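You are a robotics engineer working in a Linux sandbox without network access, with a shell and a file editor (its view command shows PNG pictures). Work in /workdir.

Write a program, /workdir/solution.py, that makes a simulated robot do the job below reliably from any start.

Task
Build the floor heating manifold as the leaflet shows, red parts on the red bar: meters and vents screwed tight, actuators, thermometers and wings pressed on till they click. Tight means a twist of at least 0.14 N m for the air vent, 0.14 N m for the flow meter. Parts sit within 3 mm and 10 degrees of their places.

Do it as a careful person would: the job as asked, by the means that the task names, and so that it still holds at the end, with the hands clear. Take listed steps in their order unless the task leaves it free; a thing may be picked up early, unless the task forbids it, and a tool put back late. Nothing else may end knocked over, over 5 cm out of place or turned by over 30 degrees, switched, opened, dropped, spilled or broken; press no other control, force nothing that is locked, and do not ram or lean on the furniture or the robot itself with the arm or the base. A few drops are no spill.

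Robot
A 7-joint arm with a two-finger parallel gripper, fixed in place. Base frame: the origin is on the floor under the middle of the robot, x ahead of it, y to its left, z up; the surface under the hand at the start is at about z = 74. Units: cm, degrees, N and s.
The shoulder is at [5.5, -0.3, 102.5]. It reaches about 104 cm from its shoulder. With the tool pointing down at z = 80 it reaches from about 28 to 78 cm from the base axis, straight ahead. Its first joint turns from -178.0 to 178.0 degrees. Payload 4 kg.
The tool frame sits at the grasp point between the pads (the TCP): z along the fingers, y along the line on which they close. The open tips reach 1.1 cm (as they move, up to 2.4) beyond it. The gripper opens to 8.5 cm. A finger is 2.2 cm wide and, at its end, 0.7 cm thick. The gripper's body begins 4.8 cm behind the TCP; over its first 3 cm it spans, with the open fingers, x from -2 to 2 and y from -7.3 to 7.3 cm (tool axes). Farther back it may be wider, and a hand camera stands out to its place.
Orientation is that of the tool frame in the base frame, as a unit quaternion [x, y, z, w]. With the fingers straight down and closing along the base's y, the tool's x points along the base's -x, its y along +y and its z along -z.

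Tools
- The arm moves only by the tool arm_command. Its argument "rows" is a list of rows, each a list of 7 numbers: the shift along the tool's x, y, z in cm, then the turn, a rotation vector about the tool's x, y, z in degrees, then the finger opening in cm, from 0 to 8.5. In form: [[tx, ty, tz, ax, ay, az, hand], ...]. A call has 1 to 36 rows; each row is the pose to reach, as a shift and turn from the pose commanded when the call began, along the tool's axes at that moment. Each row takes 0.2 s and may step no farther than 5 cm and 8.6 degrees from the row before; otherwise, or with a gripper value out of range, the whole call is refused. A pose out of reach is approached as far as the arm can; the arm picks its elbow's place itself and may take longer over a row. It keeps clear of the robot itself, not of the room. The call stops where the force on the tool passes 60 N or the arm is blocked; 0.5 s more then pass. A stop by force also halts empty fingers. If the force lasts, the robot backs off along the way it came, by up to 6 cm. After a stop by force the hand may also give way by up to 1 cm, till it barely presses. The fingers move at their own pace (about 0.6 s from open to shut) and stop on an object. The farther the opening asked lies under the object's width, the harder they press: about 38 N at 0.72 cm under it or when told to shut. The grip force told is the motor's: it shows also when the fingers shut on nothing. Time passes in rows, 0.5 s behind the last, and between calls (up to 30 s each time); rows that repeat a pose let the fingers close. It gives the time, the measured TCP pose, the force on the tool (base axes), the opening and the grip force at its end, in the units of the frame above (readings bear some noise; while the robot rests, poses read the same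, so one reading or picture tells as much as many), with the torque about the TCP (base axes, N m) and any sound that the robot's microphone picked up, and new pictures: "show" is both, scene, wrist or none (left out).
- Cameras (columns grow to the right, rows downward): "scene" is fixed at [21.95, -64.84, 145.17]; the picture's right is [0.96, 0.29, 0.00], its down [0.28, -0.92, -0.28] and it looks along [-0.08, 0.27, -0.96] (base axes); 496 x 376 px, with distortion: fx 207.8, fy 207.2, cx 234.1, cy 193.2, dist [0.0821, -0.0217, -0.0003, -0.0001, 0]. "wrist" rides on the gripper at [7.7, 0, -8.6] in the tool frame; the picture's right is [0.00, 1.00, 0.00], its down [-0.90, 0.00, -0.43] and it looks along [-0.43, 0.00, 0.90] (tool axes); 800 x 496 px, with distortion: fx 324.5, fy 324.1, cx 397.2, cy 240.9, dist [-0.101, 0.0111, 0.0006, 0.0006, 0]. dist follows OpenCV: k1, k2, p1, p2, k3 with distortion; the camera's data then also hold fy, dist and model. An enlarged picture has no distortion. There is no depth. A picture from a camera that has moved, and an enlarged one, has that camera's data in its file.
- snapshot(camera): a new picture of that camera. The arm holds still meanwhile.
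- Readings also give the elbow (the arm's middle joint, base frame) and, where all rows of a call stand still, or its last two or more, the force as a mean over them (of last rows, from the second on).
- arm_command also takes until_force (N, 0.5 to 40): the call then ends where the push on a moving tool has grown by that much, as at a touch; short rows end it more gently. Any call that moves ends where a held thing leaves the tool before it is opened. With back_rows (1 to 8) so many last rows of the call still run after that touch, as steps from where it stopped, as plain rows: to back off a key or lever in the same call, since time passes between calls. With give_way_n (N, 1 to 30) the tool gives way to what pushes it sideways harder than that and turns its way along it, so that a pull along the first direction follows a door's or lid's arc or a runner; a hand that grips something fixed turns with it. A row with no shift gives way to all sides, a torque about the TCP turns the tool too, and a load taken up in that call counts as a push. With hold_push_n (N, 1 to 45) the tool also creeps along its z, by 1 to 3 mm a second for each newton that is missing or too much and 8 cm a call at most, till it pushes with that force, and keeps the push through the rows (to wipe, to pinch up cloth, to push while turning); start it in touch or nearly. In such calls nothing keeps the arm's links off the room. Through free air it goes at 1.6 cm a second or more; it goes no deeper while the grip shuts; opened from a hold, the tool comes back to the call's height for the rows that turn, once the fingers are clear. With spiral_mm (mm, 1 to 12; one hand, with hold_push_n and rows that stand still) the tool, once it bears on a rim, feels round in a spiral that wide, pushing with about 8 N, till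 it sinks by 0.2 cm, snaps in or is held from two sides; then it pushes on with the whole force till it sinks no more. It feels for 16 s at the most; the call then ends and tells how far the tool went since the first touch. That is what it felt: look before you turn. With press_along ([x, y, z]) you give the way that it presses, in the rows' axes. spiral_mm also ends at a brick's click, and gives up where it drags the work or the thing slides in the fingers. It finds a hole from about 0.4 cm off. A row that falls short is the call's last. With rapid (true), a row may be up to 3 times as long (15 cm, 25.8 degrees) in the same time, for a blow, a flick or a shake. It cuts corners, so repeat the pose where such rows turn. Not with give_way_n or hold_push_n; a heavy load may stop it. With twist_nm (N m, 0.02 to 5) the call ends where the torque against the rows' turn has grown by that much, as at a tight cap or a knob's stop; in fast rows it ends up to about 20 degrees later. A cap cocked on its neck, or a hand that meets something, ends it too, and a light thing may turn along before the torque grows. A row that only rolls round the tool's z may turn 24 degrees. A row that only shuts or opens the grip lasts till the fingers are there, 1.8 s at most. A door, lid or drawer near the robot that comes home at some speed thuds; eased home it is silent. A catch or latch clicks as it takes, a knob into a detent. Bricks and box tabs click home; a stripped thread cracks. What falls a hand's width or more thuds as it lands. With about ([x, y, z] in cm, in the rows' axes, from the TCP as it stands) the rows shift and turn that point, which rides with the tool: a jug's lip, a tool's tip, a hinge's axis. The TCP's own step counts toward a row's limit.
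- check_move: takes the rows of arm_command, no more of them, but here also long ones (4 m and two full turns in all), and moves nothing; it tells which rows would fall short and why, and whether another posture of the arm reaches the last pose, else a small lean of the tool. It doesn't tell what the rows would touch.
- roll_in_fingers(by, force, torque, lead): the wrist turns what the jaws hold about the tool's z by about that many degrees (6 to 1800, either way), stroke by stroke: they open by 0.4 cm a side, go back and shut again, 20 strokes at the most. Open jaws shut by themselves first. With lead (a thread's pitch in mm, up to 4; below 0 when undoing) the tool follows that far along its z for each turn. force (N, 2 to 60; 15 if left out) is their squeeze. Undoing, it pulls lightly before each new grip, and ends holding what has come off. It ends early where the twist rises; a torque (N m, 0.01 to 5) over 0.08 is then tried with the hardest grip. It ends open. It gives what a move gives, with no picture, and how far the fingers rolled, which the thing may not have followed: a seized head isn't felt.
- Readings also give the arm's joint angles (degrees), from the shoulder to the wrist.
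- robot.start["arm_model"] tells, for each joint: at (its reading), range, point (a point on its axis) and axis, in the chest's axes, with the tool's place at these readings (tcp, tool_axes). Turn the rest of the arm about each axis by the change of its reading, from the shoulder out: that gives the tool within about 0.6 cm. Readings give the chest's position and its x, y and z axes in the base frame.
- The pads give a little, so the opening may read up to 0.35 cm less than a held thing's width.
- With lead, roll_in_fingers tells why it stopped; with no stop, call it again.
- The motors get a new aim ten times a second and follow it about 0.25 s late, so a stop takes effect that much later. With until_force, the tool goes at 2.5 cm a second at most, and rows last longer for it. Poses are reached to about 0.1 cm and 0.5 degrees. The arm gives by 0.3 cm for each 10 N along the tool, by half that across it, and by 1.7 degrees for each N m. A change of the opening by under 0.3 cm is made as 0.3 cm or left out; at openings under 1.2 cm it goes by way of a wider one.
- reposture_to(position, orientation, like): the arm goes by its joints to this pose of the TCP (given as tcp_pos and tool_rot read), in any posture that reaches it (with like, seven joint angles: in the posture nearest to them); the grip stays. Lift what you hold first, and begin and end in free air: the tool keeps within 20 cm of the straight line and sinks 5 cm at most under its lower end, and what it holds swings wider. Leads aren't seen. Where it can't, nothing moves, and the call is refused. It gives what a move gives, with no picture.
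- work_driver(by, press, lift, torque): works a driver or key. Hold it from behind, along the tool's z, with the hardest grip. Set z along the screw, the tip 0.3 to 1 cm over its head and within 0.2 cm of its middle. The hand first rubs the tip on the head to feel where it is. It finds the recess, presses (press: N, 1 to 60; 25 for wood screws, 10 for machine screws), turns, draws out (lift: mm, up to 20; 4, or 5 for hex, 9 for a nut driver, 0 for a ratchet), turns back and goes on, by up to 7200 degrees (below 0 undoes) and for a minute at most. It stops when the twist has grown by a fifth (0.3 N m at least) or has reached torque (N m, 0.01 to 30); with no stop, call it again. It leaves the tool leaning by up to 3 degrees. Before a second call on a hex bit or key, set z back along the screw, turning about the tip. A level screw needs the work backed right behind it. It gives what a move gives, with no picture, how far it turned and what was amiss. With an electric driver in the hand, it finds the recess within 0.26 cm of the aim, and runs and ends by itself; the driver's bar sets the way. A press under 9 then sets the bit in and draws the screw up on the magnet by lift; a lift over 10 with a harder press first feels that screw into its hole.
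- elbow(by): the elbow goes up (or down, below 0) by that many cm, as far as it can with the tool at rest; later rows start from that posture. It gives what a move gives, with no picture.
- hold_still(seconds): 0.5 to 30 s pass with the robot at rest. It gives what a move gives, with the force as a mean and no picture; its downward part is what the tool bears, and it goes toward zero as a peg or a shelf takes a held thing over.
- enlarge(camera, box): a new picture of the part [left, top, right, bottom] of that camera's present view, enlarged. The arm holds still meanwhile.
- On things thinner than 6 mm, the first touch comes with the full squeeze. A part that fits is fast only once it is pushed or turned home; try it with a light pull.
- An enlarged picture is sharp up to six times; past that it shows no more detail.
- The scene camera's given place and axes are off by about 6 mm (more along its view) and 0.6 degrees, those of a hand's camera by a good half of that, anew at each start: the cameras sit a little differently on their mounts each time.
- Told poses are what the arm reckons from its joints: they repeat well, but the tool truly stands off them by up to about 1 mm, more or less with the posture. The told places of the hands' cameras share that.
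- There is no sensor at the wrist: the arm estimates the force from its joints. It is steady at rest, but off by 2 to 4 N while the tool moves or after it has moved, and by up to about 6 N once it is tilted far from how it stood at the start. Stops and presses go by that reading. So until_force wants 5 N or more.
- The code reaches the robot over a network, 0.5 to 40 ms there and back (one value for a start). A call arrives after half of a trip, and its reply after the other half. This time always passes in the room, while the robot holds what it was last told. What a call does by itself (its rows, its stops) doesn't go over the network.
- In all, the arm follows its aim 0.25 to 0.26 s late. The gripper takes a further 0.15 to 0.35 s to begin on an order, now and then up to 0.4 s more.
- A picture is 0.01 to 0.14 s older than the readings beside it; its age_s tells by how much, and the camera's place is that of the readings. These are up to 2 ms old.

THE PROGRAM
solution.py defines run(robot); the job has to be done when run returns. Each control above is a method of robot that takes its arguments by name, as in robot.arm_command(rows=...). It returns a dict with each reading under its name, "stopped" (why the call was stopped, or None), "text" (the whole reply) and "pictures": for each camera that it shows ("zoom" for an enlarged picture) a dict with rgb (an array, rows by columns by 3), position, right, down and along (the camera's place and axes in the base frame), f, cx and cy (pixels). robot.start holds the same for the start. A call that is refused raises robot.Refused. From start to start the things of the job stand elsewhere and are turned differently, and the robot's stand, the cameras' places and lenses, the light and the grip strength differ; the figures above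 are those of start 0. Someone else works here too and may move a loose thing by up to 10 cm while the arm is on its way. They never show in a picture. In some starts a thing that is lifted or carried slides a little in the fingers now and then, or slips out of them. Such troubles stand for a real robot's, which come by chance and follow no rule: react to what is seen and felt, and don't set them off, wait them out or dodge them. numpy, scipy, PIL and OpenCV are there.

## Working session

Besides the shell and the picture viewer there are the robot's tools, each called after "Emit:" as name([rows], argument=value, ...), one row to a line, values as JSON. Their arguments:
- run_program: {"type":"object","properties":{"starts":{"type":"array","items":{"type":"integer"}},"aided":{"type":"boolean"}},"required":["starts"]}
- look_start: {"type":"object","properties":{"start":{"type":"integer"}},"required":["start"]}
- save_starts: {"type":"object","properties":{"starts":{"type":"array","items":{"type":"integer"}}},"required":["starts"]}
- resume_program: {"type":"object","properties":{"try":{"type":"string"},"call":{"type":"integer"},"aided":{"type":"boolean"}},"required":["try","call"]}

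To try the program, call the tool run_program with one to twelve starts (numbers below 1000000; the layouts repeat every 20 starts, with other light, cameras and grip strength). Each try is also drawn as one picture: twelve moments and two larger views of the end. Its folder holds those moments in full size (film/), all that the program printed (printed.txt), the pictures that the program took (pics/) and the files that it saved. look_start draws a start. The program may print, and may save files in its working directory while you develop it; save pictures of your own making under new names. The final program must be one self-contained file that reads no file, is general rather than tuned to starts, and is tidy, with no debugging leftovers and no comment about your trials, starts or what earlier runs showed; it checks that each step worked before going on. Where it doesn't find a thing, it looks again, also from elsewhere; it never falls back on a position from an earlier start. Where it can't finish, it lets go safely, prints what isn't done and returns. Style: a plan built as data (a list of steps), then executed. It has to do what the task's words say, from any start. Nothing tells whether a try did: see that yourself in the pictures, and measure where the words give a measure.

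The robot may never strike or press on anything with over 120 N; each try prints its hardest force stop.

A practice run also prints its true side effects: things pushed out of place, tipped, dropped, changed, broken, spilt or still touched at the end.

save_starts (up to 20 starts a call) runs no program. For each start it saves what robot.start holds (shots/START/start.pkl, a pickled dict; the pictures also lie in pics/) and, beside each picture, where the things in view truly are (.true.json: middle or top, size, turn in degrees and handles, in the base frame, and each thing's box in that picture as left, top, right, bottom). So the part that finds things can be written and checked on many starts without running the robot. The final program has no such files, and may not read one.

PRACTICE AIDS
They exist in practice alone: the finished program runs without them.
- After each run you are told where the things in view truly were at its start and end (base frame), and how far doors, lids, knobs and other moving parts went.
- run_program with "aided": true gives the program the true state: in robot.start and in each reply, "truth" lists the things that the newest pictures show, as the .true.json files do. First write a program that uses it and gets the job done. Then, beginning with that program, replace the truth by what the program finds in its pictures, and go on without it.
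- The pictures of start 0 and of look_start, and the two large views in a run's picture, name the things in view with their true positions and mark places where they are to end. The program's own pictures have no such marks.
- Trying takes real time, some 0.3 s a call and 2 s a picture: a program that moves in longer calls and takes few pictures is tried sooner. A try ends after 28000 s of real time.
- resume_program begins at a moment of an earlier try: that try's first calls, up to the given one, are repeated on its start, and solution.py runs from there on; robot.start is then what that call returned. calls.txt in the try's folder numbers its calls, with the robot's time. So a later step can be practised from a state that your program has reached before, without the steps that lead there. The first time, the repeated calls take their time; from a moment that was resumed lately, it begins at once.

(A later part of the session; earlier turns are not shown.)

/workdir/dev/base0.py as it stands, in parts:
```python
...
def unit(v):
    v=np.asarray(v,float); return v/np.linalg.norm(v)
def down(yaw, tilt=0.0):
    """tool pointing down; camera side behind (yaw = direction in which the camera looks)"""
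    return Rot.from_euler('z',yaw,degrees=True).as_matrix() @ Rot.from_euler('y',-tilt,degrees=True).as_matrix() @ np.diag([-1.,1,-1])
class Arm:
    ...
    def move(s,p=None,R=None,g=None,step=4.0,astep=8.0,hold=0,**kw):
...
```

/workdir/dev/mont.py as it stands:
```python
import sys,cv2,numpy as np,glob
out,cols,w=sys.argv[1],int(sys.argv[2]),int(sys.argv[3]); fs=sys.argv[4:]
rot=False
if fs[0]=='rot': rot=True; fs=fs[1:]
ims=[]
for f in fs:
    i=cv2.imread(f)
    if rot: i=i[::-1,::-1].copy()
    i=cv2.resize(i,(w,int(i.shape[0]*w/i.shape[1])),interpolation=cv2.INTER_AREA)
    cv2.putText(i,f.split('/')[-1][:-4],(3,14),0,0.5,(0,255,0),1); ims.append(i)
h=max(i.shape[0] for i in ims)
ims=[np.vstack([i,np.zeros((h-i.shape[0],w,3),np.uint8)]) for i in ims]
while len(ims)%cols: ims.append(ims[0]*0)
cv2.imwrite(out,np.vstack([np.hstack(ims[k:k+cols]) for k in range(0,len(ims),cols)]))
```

Emit:
run_program(starts=[3])

```text
start 3: the program ran to its end; ended at 16 s after 25 calls; force stops 0; side effects: none; picture: runs/004_start3/film.png
truly, at the start (base frame, cm): heating manifold middle [57.6, 6.6, 78.1], turned -90.0 degrees; locking ring middle [50.4, 45.4, 75.2], turned 90.0 degrees; valve insert middle [58.1, -17.2, 76.0], turned 91.0 degrees; locking ring middle [70.9, 31.4, 74.6], turned -142.0 degrees; valve insert middle [55.5, -33.5, 76.1], turned -90.0 degrees; valve insert middle [52.4, -24.8, 76.0], turned 135.0 degrees; locking ring middle [55.5, 31.5, 75.2], turned -90.0 degrees; air vent middle [70.3, 48.4, 75.8], turned -16.0 degrees; flow meter middle [57.9, 36.4, 75.7], turned -37.0 degrees; pipe thermometer middle [48.0, 31.5, 76.0], turned -90.0 degrees; air vent middle [72.8, -18.5, 75.6], turned 68.0 degrees; pipe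 thermometer middle [51.0, -14.4, 76.0], turned -86.0 degrees; valve actuator middle [62.5, -36.0, 76.6], turned -66.0 degrees; valve wing middle [49.9, -30.8, 75.5], turned -69.0 degrees; valve actuator middle [63.0, -17.5, 77.4], turned -90.0 degrees; flow meter middle [60.5, 42.2, 75.7], turned 33.0 degrees
truly, at the end (base frame, cm): heating manifold middle [57.6, 6.6, 78.1], turned -90.0 degrees; locking ring middle [50.4, 45.4, 75.2], turned 90.0 degrees; valve insert middle [58.1, -17.2, 76.0], turned 91.0 degrees; locking ring middle [70.9, 31.4, 74.6], turned -142.0 degrees; valve insert middle [55.5, -33.5, 76.1], turned -90.0 degrees; valve insert middle [52.4, -24.8, 76.0], turned 135.0 degrees; locking ring middle [55.5, 31.5, 75.2], turned -90.0 degrees; air vent middle [70.3, 48.4, 75.8], turned -16.0 degrees; flow meter middle [57.9, 36.4, 75.7], turned -37.0 degrees; pipe thermometer middle [48.0, 31.5, 76.0], turned -90.0 degrees; air vent middle [72.8, -18.5, 75.6], turned 68.0 degrees; pipe thermometer middle [51.0, -14.4, 76.0], turned -86.0 degrees; valve actuator middle [62.5, -36.0, 76.6], turned -66.0 degrees; valve actuator middle [63.0, -17.5, 77.4], turned -90.0 degrees; flow meter middle [60.5, 42.2, 75.7], turned 33.0 degrees; valve wing middle [46.9, 51.0, 75.5], turned -78.0 degrees
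SHORT [56. 38. 88.] time_s: 8.9
tcp_pos: [57.02, 21.37, 91.71]
tool_rot: [0.0, 0.981, 0.002, -0.195]
ft_force: [-0.3, 0.7, -0.6]
ft_torque: [0.01, 0.12, -0.02]
finger_gap: 8.51
grasp_force: 0.1
joint angles: [37.7, 67.5, 73.2, 43.8, -61.2, 117.7, -175.5]
elbow: [37.61, 23.11, 118.02]
out of reach, approached as far as the arm can: row 4 (row 4: joint 6, 7 at its end (1 is at the shoulder); short by 1.1 cm and 0.0 degrees)
joints allow a turn about the tool's z of: [0.0, -360.0]
chest position: [-0.0, -0.01, 102.48]
chest axes: [[1.0, 0.0, 0.0], [0.0, 1.0, 0.0], [0.0, 0.0, 1.0]]
```

```bash
cd /workdir; P=runs/004_start3/pics; python3 dev/mont.py v/a.png 2 800 rot $P/002_zoom.png $P/003_zoom.png $P/004_zoom.png $P/005_zoom.png; python3 dev/mont.py v/b.png 4 480 $P/00[789]_zoom.png $P/01*_zoom.png $P/02*zoom.png; ls $P/*.png | wc -l
```

```text
27
```

View /workdir/v/a.png

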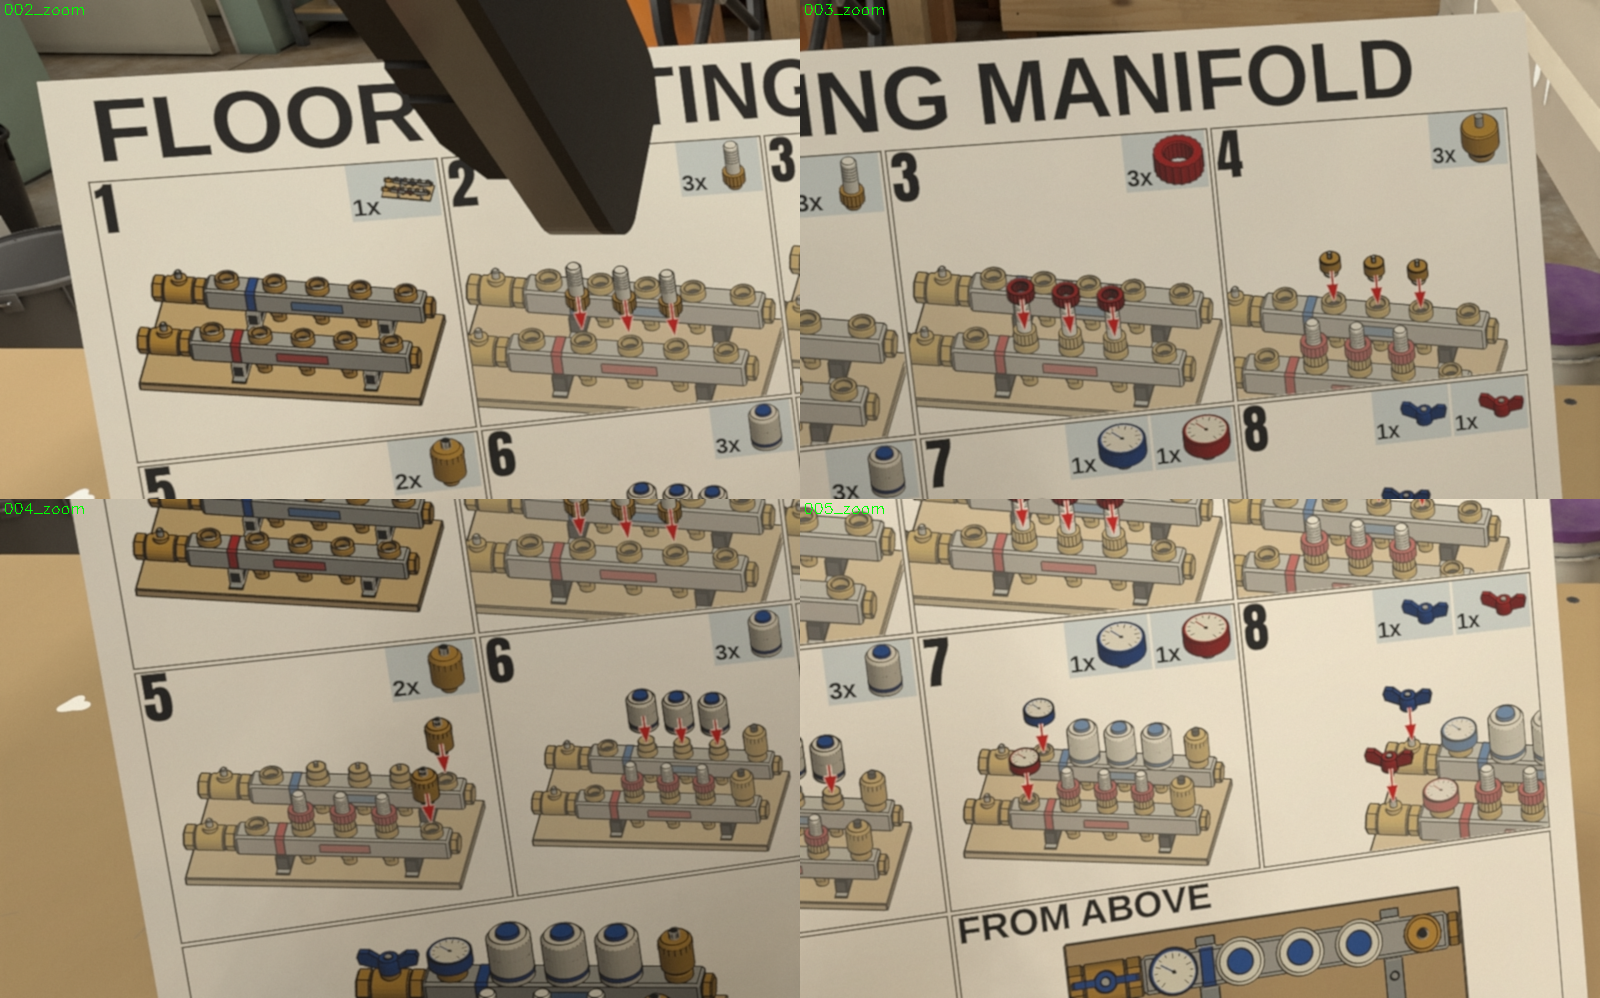

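View /workdir/v/b.png

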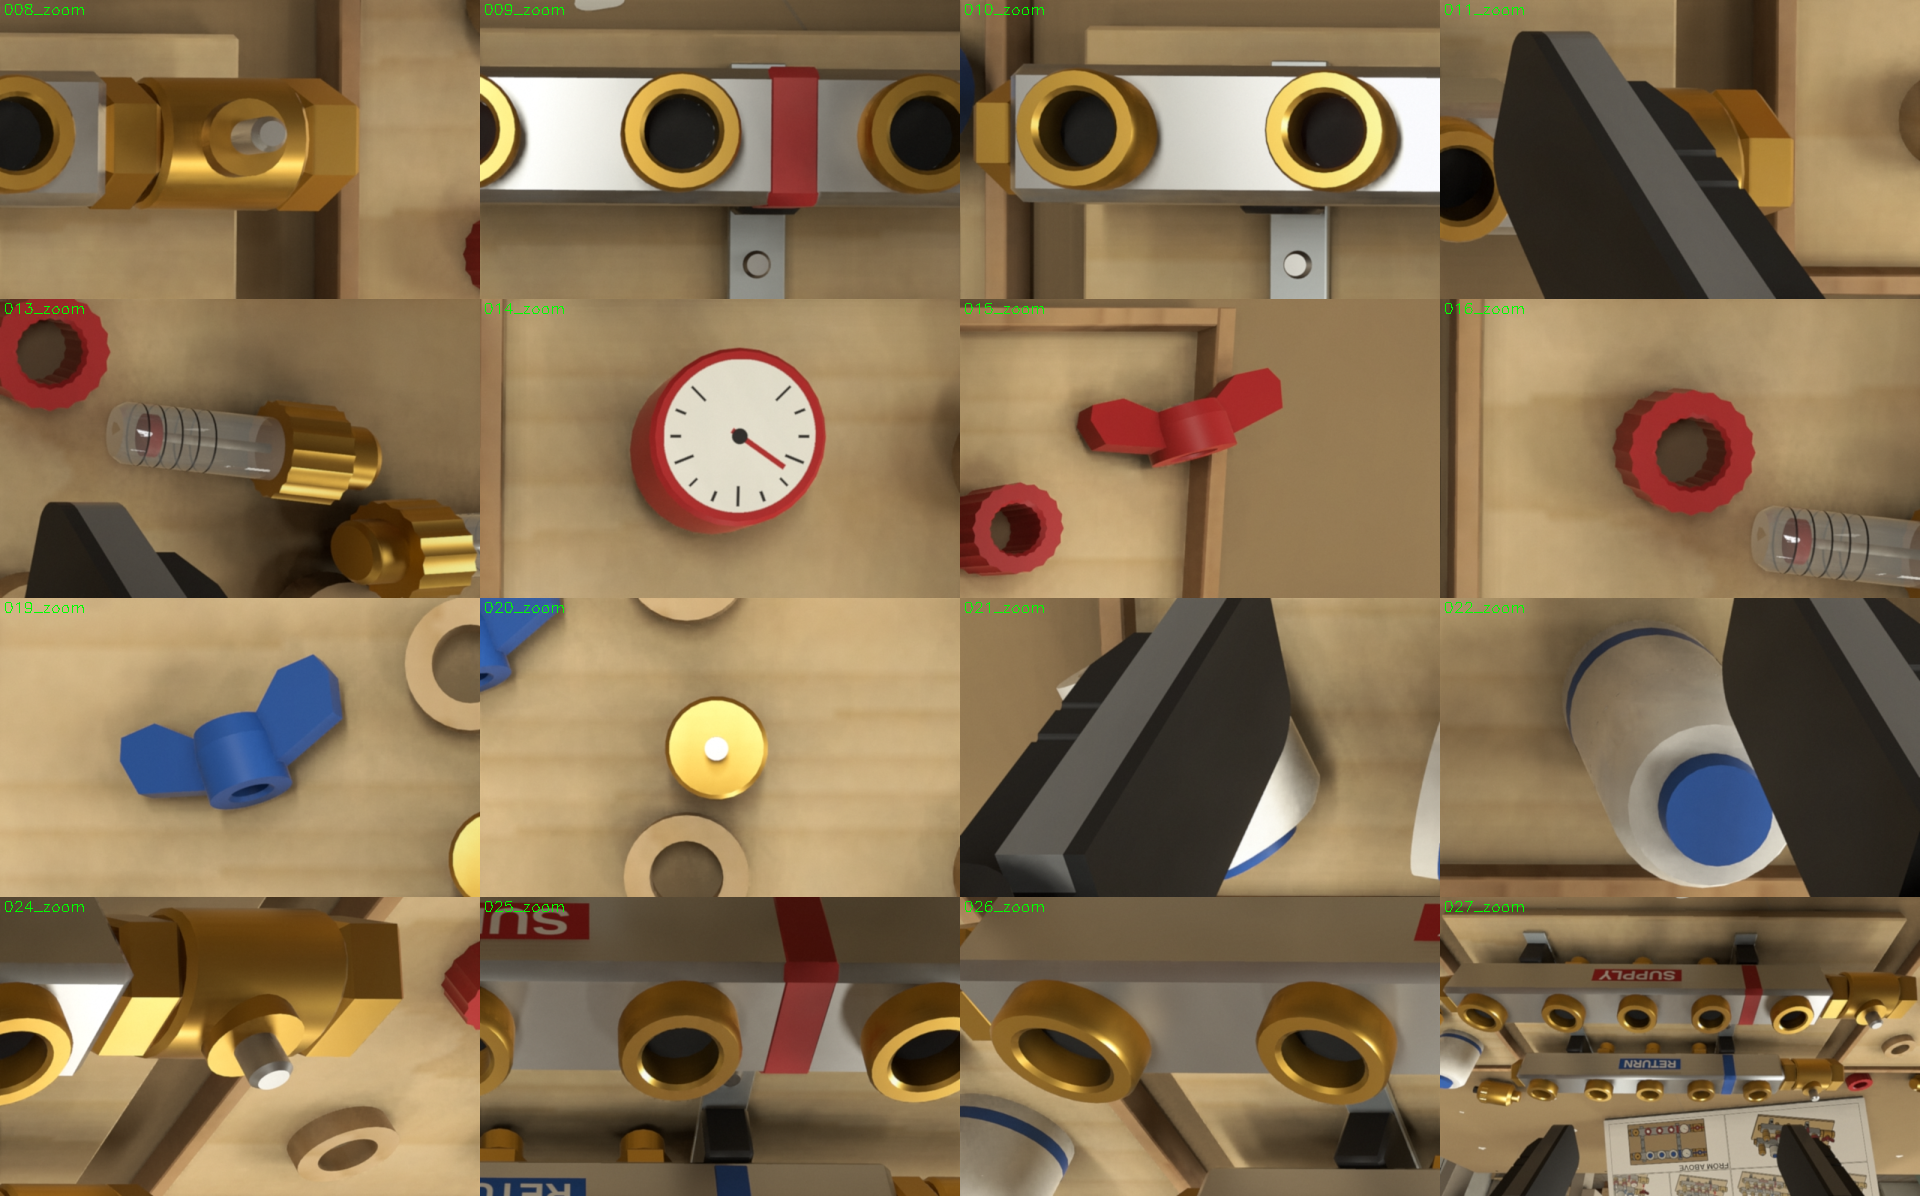

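View /workdir/runs/004_start3/film.png

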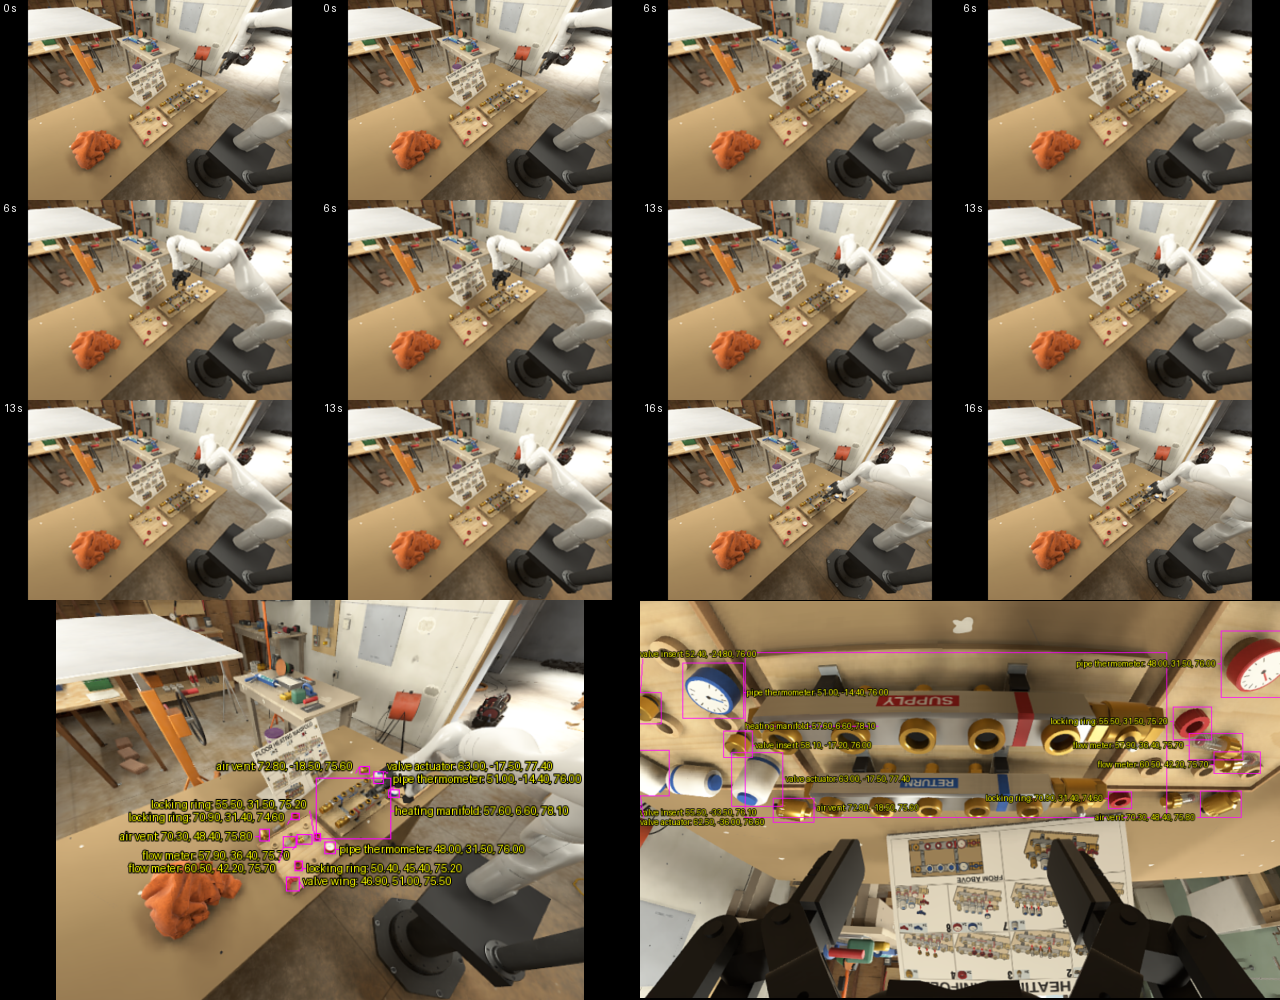

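```bash
cd /workdir; cat >> dev/base0.py <<'EOF'

def rodr(axis, ang):
    K=np.array([[0,-axis[2],axis[1]],[axis[2],0,-axis[0]],[-axis[1],axis[0],0]])
    return np.eye(3)+np.sin(ang)[:,None,None]*K+(1-np.cos(ang))[:,None,None]*(K@K)
class Kin:
    def __init__(s,start):
        m=start['arm_model']; C=np.array(start['chest axes']).T; c=np.array(start['chest position'])
        s.q0=np.array(m['at']); s.lim=np.array(m['range']); s.pt=np.array(m['point'])@C.T+c
        s.ax=np.array([unit(C@a) for a in np.array(m['axis'])]); s.tcp=C@np.array(m['tcp'])+c
        s.R0=Rot.from_matrix(C@np.array(m['tool_axes']).T).as_matrix()
    def fk(s,q):
        q=np.atleast_2d(q); n=len(q); R=np.tile(np.eye(3),(n,1,1)); t=np.zeros((n,3)); P=np.zeros((n,7,3)); A=np.zeros((n,7,3))
        for j in range(7):
            P[:,j]=R@s.pt[j]+t; A[:,j]=R@s.ax[j]
            R=R@rodr(s.ax[j],np.radians(q[:,j]-s.q0[j])); t=P[:,j]-R@s.pt[j]
        return R@s.tcp+t, R@s.R0, P, A
    def ik(s,p,R,q,iters=60,free=(0,1,3,4,5,6)):
        q=np.array(np.atleast_2d(q),float); free=list(free)
        for _ in range(iters):
            pp,RR,P,A=s.fk(q)
            e=np.hstack([(p-pp)/30,Rot.from_matrix(R@RR.transpose(0,2,1)).as_rotvec()])
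            J=np.concatenate([np.cross(A,pp[:,None]-P)/30,A],2).transpose(0,2,1)[:,:,free]
            d=(J.transpose(0,2,1)@np.linalg.solve(J@J.transpose(0,2,1)+1e-3*np.eye(6),e[...,None]))[...,0]
            d*=np.minimum(1,0.5/np.abs(d).max(1,keepdims=True).clip(1e-9))
            q[:,free]+=np.degrees(d); q=(q+180)%360-180
        ok=(np.abs(e).max(1)<3e-3)&(q>s.lim[:,0]+3).all(1)&(q<s.lim[:,1]-3).all(1)
        return q,ok
    def solve(s,p,R,near):
        az=np.degrees(np.arctan2(p[1],p[0]-5.5))
        seeds=[[az,25,e,80,a,b,c] for e in (0,) for a,b in ((0,70),(90,60),(-90,60),(0,-40),(90,-60),(-90,-60)) for c in (-90,90)]
        q,ok=s.ik(p,R,seeds)
        if not ok.any(): return None
        q=q[ok]; return q[np.argmin(np.abs(q-near).sum(1))]
def view_pose(P,az,el,dist,row=150):
    """tool pose from which the wrist camera sees P at image row `row`; the camera stands at azimuth az from P"""
    v=np.array([np.cos(np.radians(az))*np.cos(np.radians(el)),np.sin(np.radians(az))*np.cos(np.radians(el)),np.sin(np.radians(el))])
    off=25.5+np.degrees(np.arctan((row-241)/324.))
    R=down(az+180,(90-el)-off)
    return np.array(P)+dist*v-R@np.array([7.7,0,-8.6]),R
def proj(pic,P):
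    d=np.asarray(P,float)-pic['position']; x=d@pic['right']/(d@pic['along']); y=d@pic['down']/(d@pic['along'])
    if 'dist' not in pic: return pic['cx']+pic['f']*x, pic['cy']+pic['f']*y
    k=pic['dist']; r2=x*x+y*y; s=1+k[0]*r2+k[1]*r2*r2
    return pic['cx']+pic['f']*x*s, pic['cy']+pic['fy']*y*s
def goto(a,kin,p,R,verbose=False):
    q=kin.solve(p,R,np.array(a.last['joint angles']))
    if q is None: print('no ik',p); return None
    try: a.last=a.r.reposture_to(position=[float(x) for x in p],orientation=[float(x) for x in Rot.from_matrix(R).as_quat()],like=[float(x) for x in q])
    except a.r.Refused as e: print('refused',e); return None
    a.p=np.array(p,float); a.R=R
    if verbose: print('like',q.round(1),'got',a.last['joint angles'],'err',(a.last['tcp_pos']-a.p).round(2),a.last['time_s'],a.last['stopped'])
    return a.last
EOF
cat dev/base0.py > solution.py; cat >> solution.py <<'EOF'
def run(robot):
    a=Arm(robot); kin=Kin(robot.start); data=[]
    T=robot.start['truth']; M=[t for t in T if t['name']=='heating manifold'][0]
    c=np.array(M['centre']); c[2]=82
    def shot(tag,box):
        r=robot.enlarge(camera='wrist',box=box); data.append(dict(tag=tag,pic=r['pictures']['zoom'],tcp=r.get('tcp_pos'),rot=r.get('tool_rot'),last={k:v for k,v in a.last.items() if k not in('pictures','truth')}))
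    for az,el in ((180,88),(0,88),(90,88),(-90,88),(180,55),(0,65),(90,55),(-90,55),(180,35)):
        p,R=view_pose(c,az,el,30)
        if goto(a,kin,p,R,True):
            shot(('man',az,el),[190,20,610,280])
            if el==88:
                r=a.move(a.p+[0,0,-2]); print('  after row',r['joint angles'],(r['tcp_pos']-a.p).round(2),r['ft_force'])
    def near(name,xy): return min([t for t in T if t['name']==name],key=lambda t:np.hypot(t['centre'][0]-xy[0],t['centre'][1]-xy[1]))
    for name,xy in (('flow meter',(58,24.5)),('air vent',(39.4,-40.2)),('valve actuator',(58,-32.5)),('valve insert',(50.3,-45.3)),('pipe thermometer',(39.6,21.6)),('locking ring',(45.9,18.8)),('valve wing',(67.4,-44.7)),('valve actuator',(44.7,-50.3))):
        t=near(name,xy); c=np.array(t['centre']); a0=np.degrees(np.arctan2(c[1],c[0]))+180
        for az,el in ((a0,88),(a0+40*np.sign(-c[1]),45),(a0+90*np.sign(-c[1]),35)):
            p,R=view_pose(c,az,el,24)
            if goto(a,kin,a.p+[0,0,max(0,97-a.p[2])],a.R) and goto(a,kin,p+[0,0,6],R):
                a.move(p); shot((name,az,el,t),[320,100,480,200]); a.move(p+[0,0,6])
    pickle.dump(dict(start={k:v for k,v in robot.start.items()},data=data),open('data.pkl','wb'))
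EOF
```

```text
(no output)
```

Emit:
run_program(starts=[5], aided=true)

```text
start 5: the program ran to its end; ended at 154 s after 93 calls; force stops 0; side effects: none; picture: runs/005_start5/film.png
truly, at the start (base frame, cm): heating manifold middle [53.2, -7.3, 78.1], turned -88.0 degrees; locking ring middle [54.9, 30.9, 75.2], turned -92.0 degrees; valve insert middle [48.4, -31.9, 76.1], turned 54.0 degrees; locking ring middle [45.9, 18.8, 75.2], turned 96.0 degrees; valve insert middle [50.3, -45.3, 76.0], turned 99.0 degrees; valve insert middle [57.9, -46.9, 76.0], turned -18.0 degrees; locking ring middle [50.6, 29.6, 75.2], turned -93.0 degrees; air vent middle [42.2, 30.2, 76.2], turned -78.0 degrees; flow meter middle [64.9, 34.6, 75.6], turned -3.0 degrees; pipe thermometer middle [39.6, 21.6, 76.0], turned 14.0 degrees; air vent middle [39.4, -40.2, 77.4], turned -142.0 degrees; pipe thermometer middle [51.1, -51.4, 76.0], turned 64.0 degrees; valve actuator middle [44.7, -50.3, 76.6], turned 77.0 degrees; valve wing middle [67.4, -44.7, 74.9], turned 114.0 degrees; valve actuator middle [58.0, -32.5, 77.4], turned -90.0 degrees; flow meter middle [58.0, 24.5, 77.7], turned -90.0 degrees
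truly, at the end (base frame, cm): heating manifold middle [53.2, -7.3, 78.1], turned -88.0 degrees; locking ring middle [54.9, 30.9, 75.2], turned -92.0 degrees; valve insert middle [48.4, -31.9, 76.1], turned 54.0 degrees; locking ring middle [45.9, 18.8, 75.2], turned 96.0 degrees; valve insert middle [50.3, -45.3, 76.0], turned 99.0 degrees; valve insert middle [57.9, -46.9, 76.0], turned -18.0 degrees; locking ring middle [50.6, 29.6, 75.2], turned -93.0 degrees; air vent middle [42.2, 30.2, 76.2], turned -78.0 degrees; flow meter middle [64.9, 34.6, 75.6], turned -3.0 degrees; pipe thermometer middle [39.6, 21.6, 76.0], turned 14.0 degrees; air vent middle [39.4, -40.2, 77.4], turned -142.0 degrees; pipe thermometer middle [51.1, -51.4, 76.0], turned 64.0 degrees; valve actuator middle [44.7, -50.3, 76.6], turned 77.0 degrees; valve wing middle [67.4, -44.7, 74.9], turned 114.0 degrees; valve actuator middle [58.0, -32.5, 77.4], turned -90.0 degrees; flow meter middle [58.0, 24.5, 77.7], turned -90.0 degrees
no ik [ 58.61264128  -7.3        102.41494742]
like [-11.2  11.9   0.   97.8  -1.7  62.7  11.9] got [-13.8, 12.0, -3.0, 97.7, -1.1, 62.7, 11.1] err [ 0.01 -0.02  0.03] 7.5 None
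  after row [-11.3, 12.9, 0.2, 100.4, -2.1, 59.1, 12.1] [-0.01 -0.06  0.01] [0.9, -0.8, 1.1]
like [-19.9  27.5   0.   74.8  -7.4  80.4 111.3] got [-21.0, 27.6, -1.9, 74.8, -6.5, 80.3, 110.5] err [ 0.01  0.03 -0.02] 14.0 None
  after row [-21.2, 28.3, -2.1, 77.4, -6.5, 77.1, 110.9] [-0.01 -0.03 -0.04] [-0.1, -1.4, 1.6]
like [  2.7  23.6   0.   81.1   8.1  75.8 -94.7] got [4.8, 23.5, 3.1, 81.4, 7.0, 75.4, -93.6] err [ 0.02  0.01 -0.05] 25.8 None
  after row [4.9, 24.2, 3.2, 83.9, 7.0, 72.2, -94.0] [-0.02  0.01  0.03] [1.0, -0.8, 2.6]
like [ -15.1    0.7    0.   116.7  -10.3   38.6 -158.1] got [-10.5, 0.5, 4.6, 116.8, -10.1, 38.7, -158.1] err [-0.   -0.03  0.05] 30.4 None
like [ -7.3  40.6   0.   52.5   2.  102.    7.4] got [-8.0, 40.6, -1.5, 52.5, 2.7, 102.0, 6.8] err [-0.   -0.01  0.02] 39.5 None
like [14.6 26.8  0.  81.6 24.8 79.4 69.1] got [13.1, 27.0, -2.4, 81.4, 25.8, 80.0, 68.2] err [ 0.01  0.   -0.02] 43.3 None
like [-29.9  34.4   0.   68.7 -21.6  90.1 -57.5] got [-28.7, 34.3, 2.1, 68.8, -22.5, 90.3, -57.0] err [0.02 0.01 0.04] 50.4 None
no ik [40.15330689 -7.3        98.60874959]
no ik [63.17894469 26.68765767 98.11860246]
no ik [ 43.33522906 -44.21513219  97.81860246]
no ik [ 62.90454105 -35.24823421  97.81860246]
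no ik [ 54.47758899 -49.06232169  96.41860246]
no ik [ 44.85813461 -51.34251279  95.16729097]
no ik [44.5355625  24.292125   96.41860246]
no ik [51.10255718 20.93089488 95.61860246]
no ik [ 72.08529131 -47.80730744  95.31860246]
no ik [ 62.90555475 -51.47685927  94.06729097]
no ik [ 48.43456033 -54.50242471  97.01860246]
no ik [ 38.62156454 -55.70171103  95.76729097]
```

```bash
cd /workdir; ls runs/005_start5; P=runs/005_start5/pics; ls $P/*zoom.png | wc -l;  python3 dev/mont.py v/a.png 3 640 $(ls $P/*zoom.png | head -6); python3 dev/mont.py v/b.png 4 480 $(ls $P/*zoom.png | tail -n +8)
```

```text
calls.txt
data.pkl
film
film.png
pics
printed.txt
solution.py
20
```

View /workdir/v/a.png

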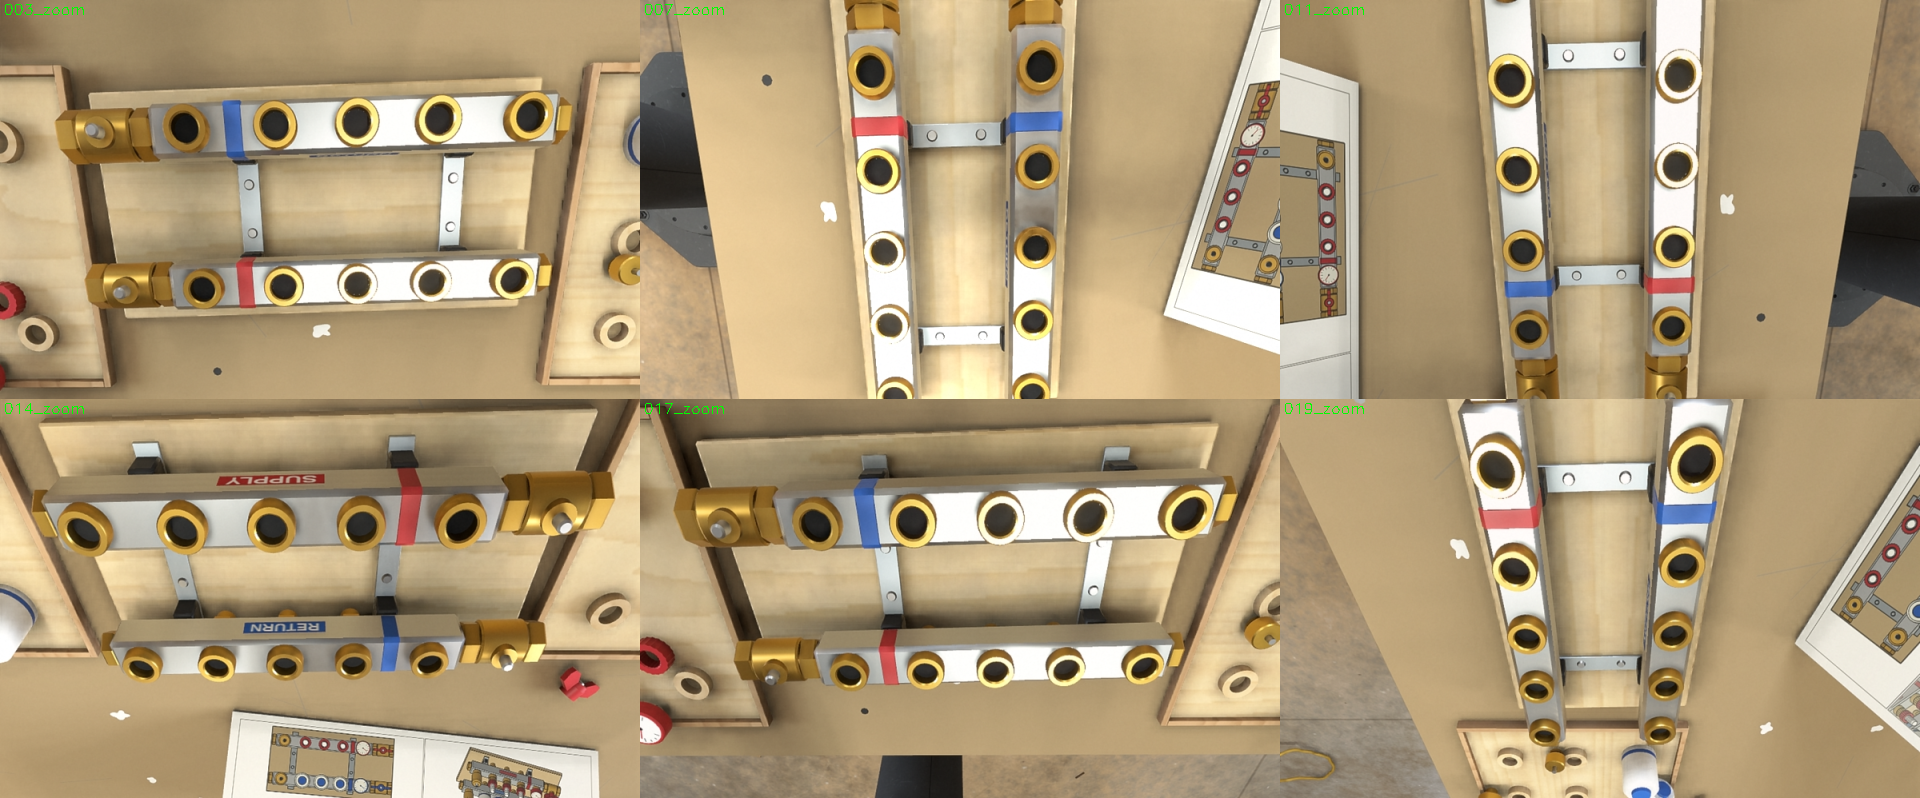

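View /workdir/v/b.png

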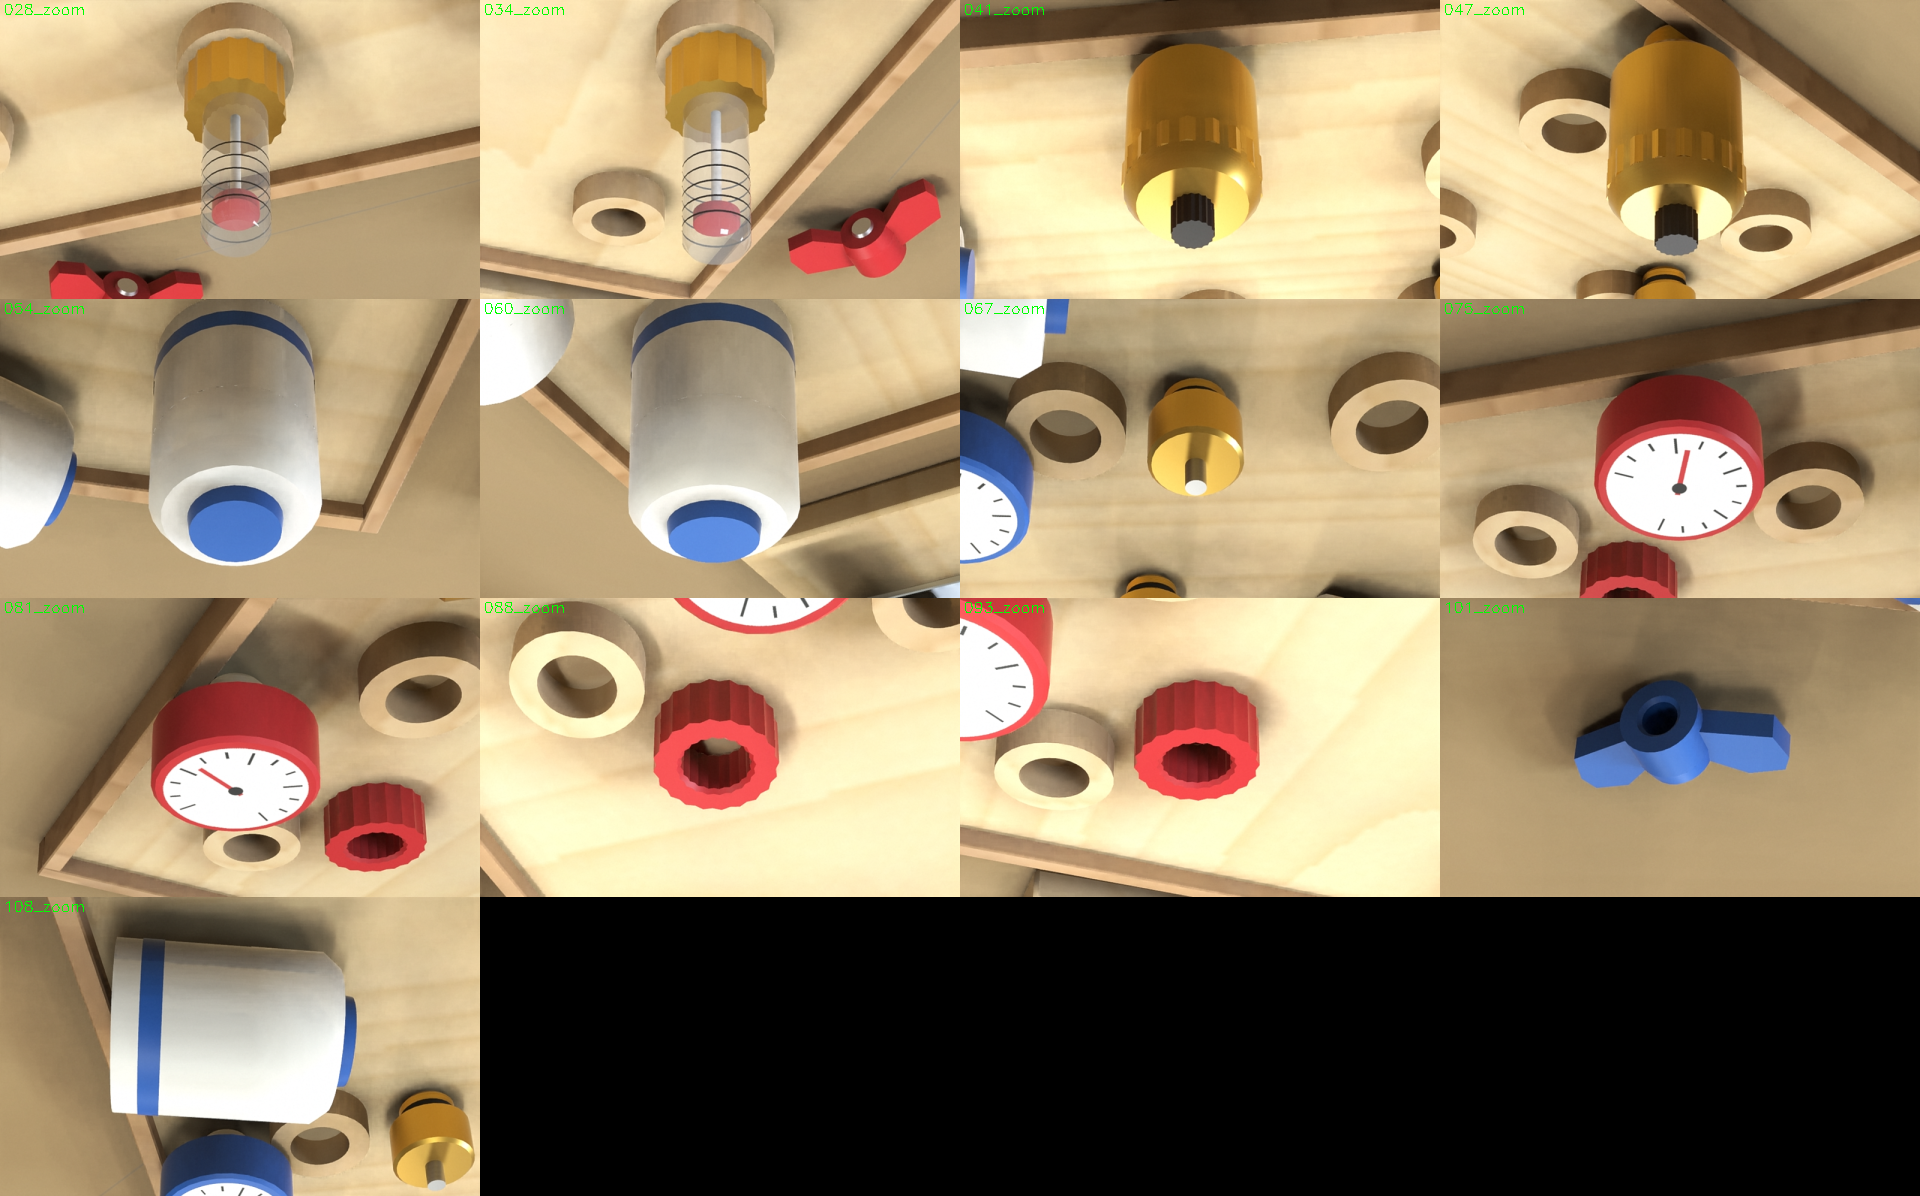

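```bash
cd /workdir; cat > dev/meas1.py <<'EOF'
import pickle,numpy as np,cv2
from scipy.optimize import least_squares
from scipy.ndimage import map_coordinates,gaussian_filter
from scipy.spatial.transform import Rotation as Rot
D=pickle.load(open('runs/005_start5/data.pkl','rb'))
V=[d for d in D['data'] if d['tag'][0]=='man']
print(V[0]['tcp'],V[0]['rot'],{k:v for k,v in V[0]['pic'].items() if k!='rgb'},V[0]['pic']['rgb'].shape)
def cam(pic,h):
    R=np.array([pic['right'],pic['down'],pic['along']]).T
    R=Rot.from_matrix(R).as_matrix()
    return pic['position']+R@h[:3], R@Rot.from_rotvec(h[3:6],degrees=True).as_matrix(), pic['f']*(1+h[6])
def proj(pic,h,P):
    c,R,f=cam(pic,h); d=(P-c)@R
    return np.stack([pic['cx']+f*d[...,0]/d[...,2],pic['cy']+f*d[...,1]/d[...,2]],-1)
th=np.linspace(0,2*np.pi,32,endpoint=False)
def pts(x,dr=0):
    c,s=np.cos(np.radians(x[3])),np.sin(np.radians(x[3]))
    L=np.array([[px,py,0] for py in (-x[9],x[9]) for px in x[4:9]-x[6]])
    L=L[:,None]+(x[10]+dr)*np.stack([np.cos(th),np.sin(th),0*th],1)
    return (L@np.array([[c,-s,0],[s,c,0],[0,0,1]]).T+x[:3]).reshape(-1,3)
# init from dark blobs
cs=[]
for v in V[:1]:
    g=v['pic']['rgb'].max(2); n,l,st,ce=cv2.connectedComponentsWithStats((g<80).astype(np.uint8))
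    c,R,f=cam(v['pic'],np.zeros(7))
    for i in range(1,n):
        if st[i,4]>400 and st[i,4]>0.7*st[i,2]*st[i,3]:
            d=R@[(ce[i,0]-v['pic']['cx'])/f,(ce[i,1]-v['pic']['cy'])/f,1]; cs.append(c+d*(81.9-c[2])/d[2])
cs=np.array(cs); print(cs.round(2))
x=np.array([53.2,-9.6,81.9,-88,-10.5,-5,0,5,10.5,5,0.85]+[0]*7,float); x[:2]=cs.mean(0)[:2]
for it,rng in enumerate([14,12,8,5,3,3]):
    obs=[]
    for v in V:
        pic=v['pic']; g=gaussian_filter(np.log(pic['rgb'].max(2)+20.),0.8)
        u=proj(pic,x[11:],pts(x)); U=u.reshape(10,32,2); t=(np.roll(U,-1,1)-np.roll(U,1,1)).reshape(-1,2); n=np.stack([t[:,1],-t[:,0]],1); n/=np.linalg.norm(n,axis=1,keepdims=True)
        n*=np.sign(((proj(pic,x[11:],pts(x,0.1))-u)*n).sum(1))[:,None]
        s=np.arange(-rng,rng+.1,.25); S=u[:,None]+s[:,None]*n[:,None]
        I=map_coordinates(g,[S[...,1],S[...,0]],order=1,mode='nearest'); G=np.gradient(I,axis=1)*4
        k=G.argmax(1); ok=(G.max(1)>0.1)&(u>5).all(1)&(u<[795,490]).all(1)
        obs.append((ok,u+s[k][:,None]*n,n))
    def res(y):
        r=[((proj(v['pic'],y[11:],pts(y))-e)*n).sum(1)[ok] for v,(ok,e,n) in zip(V,obs)]
        return np.concatenate(r+[[y[6]*100,y[17]*(1e4 if it<5 else 1)]])
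    x=least_squares(res,x,loss='soft_l1',f_scale=0.5).x
    print(x.round(3),np.median(np.abs(res(x))))
for v,(ok,e,n) in zip(V,obs):
    r=((proj(v['pic'],x[11:],pts(x))-e)*n).sum(1)[ok]; sh=np.linalg.lstsq(n[ok],r,rcond=None)[0]; print(v['tag'],ok.sum(),np.median(abs(r)).round(2),sh.round(2))
pickle.dump(x,open('dev/x5.pkl','wb'))
EOF
python3 dev/meas1.py
```

```text
None None {'position': array([ 54.2 ,  -7.32, 112.05]), 'right': array([-0.0024, -1.    , -0.0037]), 'down': array([-0.9531,  0.0012,  0.3026]), 'along': array([-0.3026,  0.0043, -0.9531]), 'f': 557.8, 'cx': 394.9, 'cy': 425.3, 'age_s': 0.047} (499, 800, 3)
[[ 59.   -20.31  81.9 ]
 [ 58.84 -14.77  81.9 ]
 [ 58.69  -9.72  81.9 ]
 [ 58.55  -4.67  81.9 ]
 [ 58.39   0.9   81.9 ]
 [ 48.92 -20.59  81.9 ]
 [ 48.71 -15.12  81.9 ]
 [ 48.47  -4.96  81.9 ]
 [ 48.6   -9.98  81.9 ]
 [ 48.3    0.6   81.9 ]]
[ 5.3522e+01 -1.2908e+01  8.1293e+01 -8.8391e+01 -2.3775e+01 -1.1327e+01
  0.0000e+00  1.1326e+01  2.3763e+01  1.1313e+01  1.8230e+00 -1.3100e-01
  1.0257e+01 -3.5496e+01 -3.2800e-01 -1.3100e-01  4.8000e-02  0.0000e+00] 1.0173966399017391
[ 5.3423e+01 -1.1499e+01  8.1392e+01 -8.8292e+01 -1.7844e+01 -8.4890e+00
  0.0000e+00  8.5110e+00  1.7890e+01  8.4940e+00  1.4350e+00 -4.4000e-01
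  5.8930e+00 -1.9231e+01 -4.5000e-02  2.8300e-01  7.1000e-02 -0.0000e+00] 0.3496513536027848
[ 5.3419e+01 -1.1431e+01  8.1405e+01 -8.8292e+01 -1.7551e+01 -8.3520e+00
 -0.0000e+00  8.3680e+00  1.7587e+01  8.3530e+00  1.4120e+00 -4.2000e-01
  5.6760e+00 -1.8429e+01 -2.7000e-02  2.7300e-01  6.4000e-02 -0.0000e+00] 0.2963971133952855
[ 5.3419e+01 -1.1429e+01  8.1405e+01 -8.8293e+01 -1.7544e+01 -8.3470e+00
 -0.0000e+00  8.3670e+00  1.7583e+01  8.3500e+00  1.4120e+00 -4.1600e-01
  5.6710e+00 -1.8415e+01 -2.9000e-02  2.6800e-01  6.5000e-02 -0.0000e+00] 0.26339023043045107
[ 5.3418e+01 -1.1409e+01  8.1408e+01 -8.8291e+01 -1.7459e+01 -8.3080e+00
 -0.0000e+00  8.3260e+00  1.7498e+01  8.3100e+00  1.4050e+00 -4.1500e-01
  5.6050e+00 -1.8185e+01 -2.8000e-02  2.7000e-01  6.4000e-02 -0.0000e+00] 0.2616061231061255
[ 5.3413e+01 -1.1319e+01  8.1427e+01 -8.8287e+01 -1.7084e+01 -8.1290e+00
 -0.0000e+00  8.1460e+00  1.7129e+01  8.1320e+00  1.3750e+00 -4.0400e-01
  5.2940e+00 -1.6989e+01 -5.5000e-02  2.7100e-01  5.9000e-02 -5.0000e-03] 0.35319898681833334
('man', 0, 88) 320 0.45 [0.21 0.27]
('man', 90, 88) 280 0.3 [ 0.18 -0.05]
('man', -90, 88) 256 0.48 [-0.26 -0.18]
('man', 180, 55) 320 0.31 [ 0.22 -0.3 ]
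('man', 0, 65) 320 0.43 [-0.31 -0.02]
('man', 90, 55) 320 0.33 [-0.08  0.21]
('man', -90, 55) 256 0.36 [-0.07  0.08]
```

```bash
cd /workdir; sed -i 's/\[\[y\[6\]\*100,y\[17\]/[[y[6]*100,(y[9]-5)*1e4,y[17]/; s/(1e4 if it<5 else 1)/1e4/; s/print(x.round(3)/np.set_printoptions(suppress=True,linewidth=200); print(x.round(3)/' dev/meas1.py; python3 dev/meas1.py | tail -8
cat > dev/meas2.py <<'EOF'
import pickle,numpy as np,cv2,sys
from scipy.spatial.transform import Rotation as Rot
D=pickle.load(open('runs/005_start5/data.pkl','rb')); x=pickle.load(open('dev/x5.pkl','rb')); h=x[11:]
def cam(pic,h):
    R=np.array([pic['right'],pic['down'],pic['along']]).T
    R=Rot.from_matrix(R).as_matrix()
    return pic['position']+R@h[:3], R@Rot.from_rotvec(h[3:6],degrees=True).as_matrix(), pic['f']*(1+h[6])
def proj(pic,h,P):
    c,R,f=cam(pic,h); d=(P-c)@R
    return np.stack([pic['cx']+f*d[...,0]/d[...,2],pic['cy']+f*d[...,1]/d[...,2]],-1)
def ortho(pic,h,o,ex,ey,xr,yr,s=60,grid=0.5):
    X,Y=np.meshgrid(np.arange(xr[0],xr[1],1/s),np.arange(yr[1],yr[0],-1/s))
    u=proj(pic,h,o+X[...,None]*ex+Y[...,None]*ey).astype(np.float32)
    im=cv2.remap(pic['rgb'][...,::-1].copy(),u[...,0],u[...,1],cv2.INTER_CUBIC); ov=im.copy()
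    for g in np.arange(np.ceil(xr[0]/grid)*grid,xr[1],grid):
        k=int(round((g-xr[0])*s)); cv2.line(ov,(k,0),(k,5000),(0,255,0) if g%1==0 else (255,255,0),1)
        if g%1==0: cv2.putText(im,'%d'%g,(k+2,12),0,0.45,(0,0,0),1)
    for g in np.arange(np.ceil(yr[0]/grid)*grid,yr[1],grid):
        k=int(round((yr[1]-g)*s)); cv2.line(ov,(0,k),(5000,k),(0,255,0) if g%1==0 else (255,255,0),1)
        if g%1==0: cv2.putText(im,'%d'%g,(2,k-2),0,0.45,(0,0,0),1)
    return cv2.addWeighted(im,0.7,ov,0.3,0)
if __name__=='__main__':
    V=[d for d in D['data'] if d['tag'][0]=='man']
    c,s=np.cos(np.radians(x[3])),np.sin(np.radians(x[3])); ex=np.array([c,s,0]); ey=np.array([-s,c,0]); ez=np.array([0,0,1.])
    print('centre in port frame',(np.array([53.2,-7.3,78.1])-x[:3])@np.array([ex,ey,ez]).T)
    o=np.array([x[0],x[1],0])
    a=ortho(V[0]['pic'],h,o+[0,0,75.2],ex,ey,(-20,16),(-9,9),40,1)
    b=ortho(V[3]['pic'],h,o-5*ey,ex,ez,(-20,16),(78,84),40,1)
    d=ortho(V[4]['pic'],h,o-5*ey,ex,ez,(-20,16),(78,84),40,1)
    cv2.imwrite('v/a.png',np.vstack([a,b,d]))
EOF
python3 dev/meas2.py
```

```text
[ 53.327  -9.753  81.666 -88.264 -10.509  -5.     -0.      5.01   10.531   5.      0.846  -0.243   0.155   0.552  -0.026   0.289   0.045  -0.   ] 0.26277464318999366
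('man', 0, 88) 320 0.49 [0.23 0.11]
('man', 90, 88) 279 0.26 [0.19 0.26]
('man', -90, 88) 256 0.5 [-0.05 -0.31]
('man', 180, 55) 320 0.26 [ 0.21 -0.43]
('man', 0, 65) 320 0.49 [-0.25 -0.09]
('man', 90, 55) 320 0.25 [-0.1   0.14]
('man', -90, 55) 256 0.5 [-0.29  0.39]
centre in port frame [-2.45613412 -0.05295251 -3.56578067]
```

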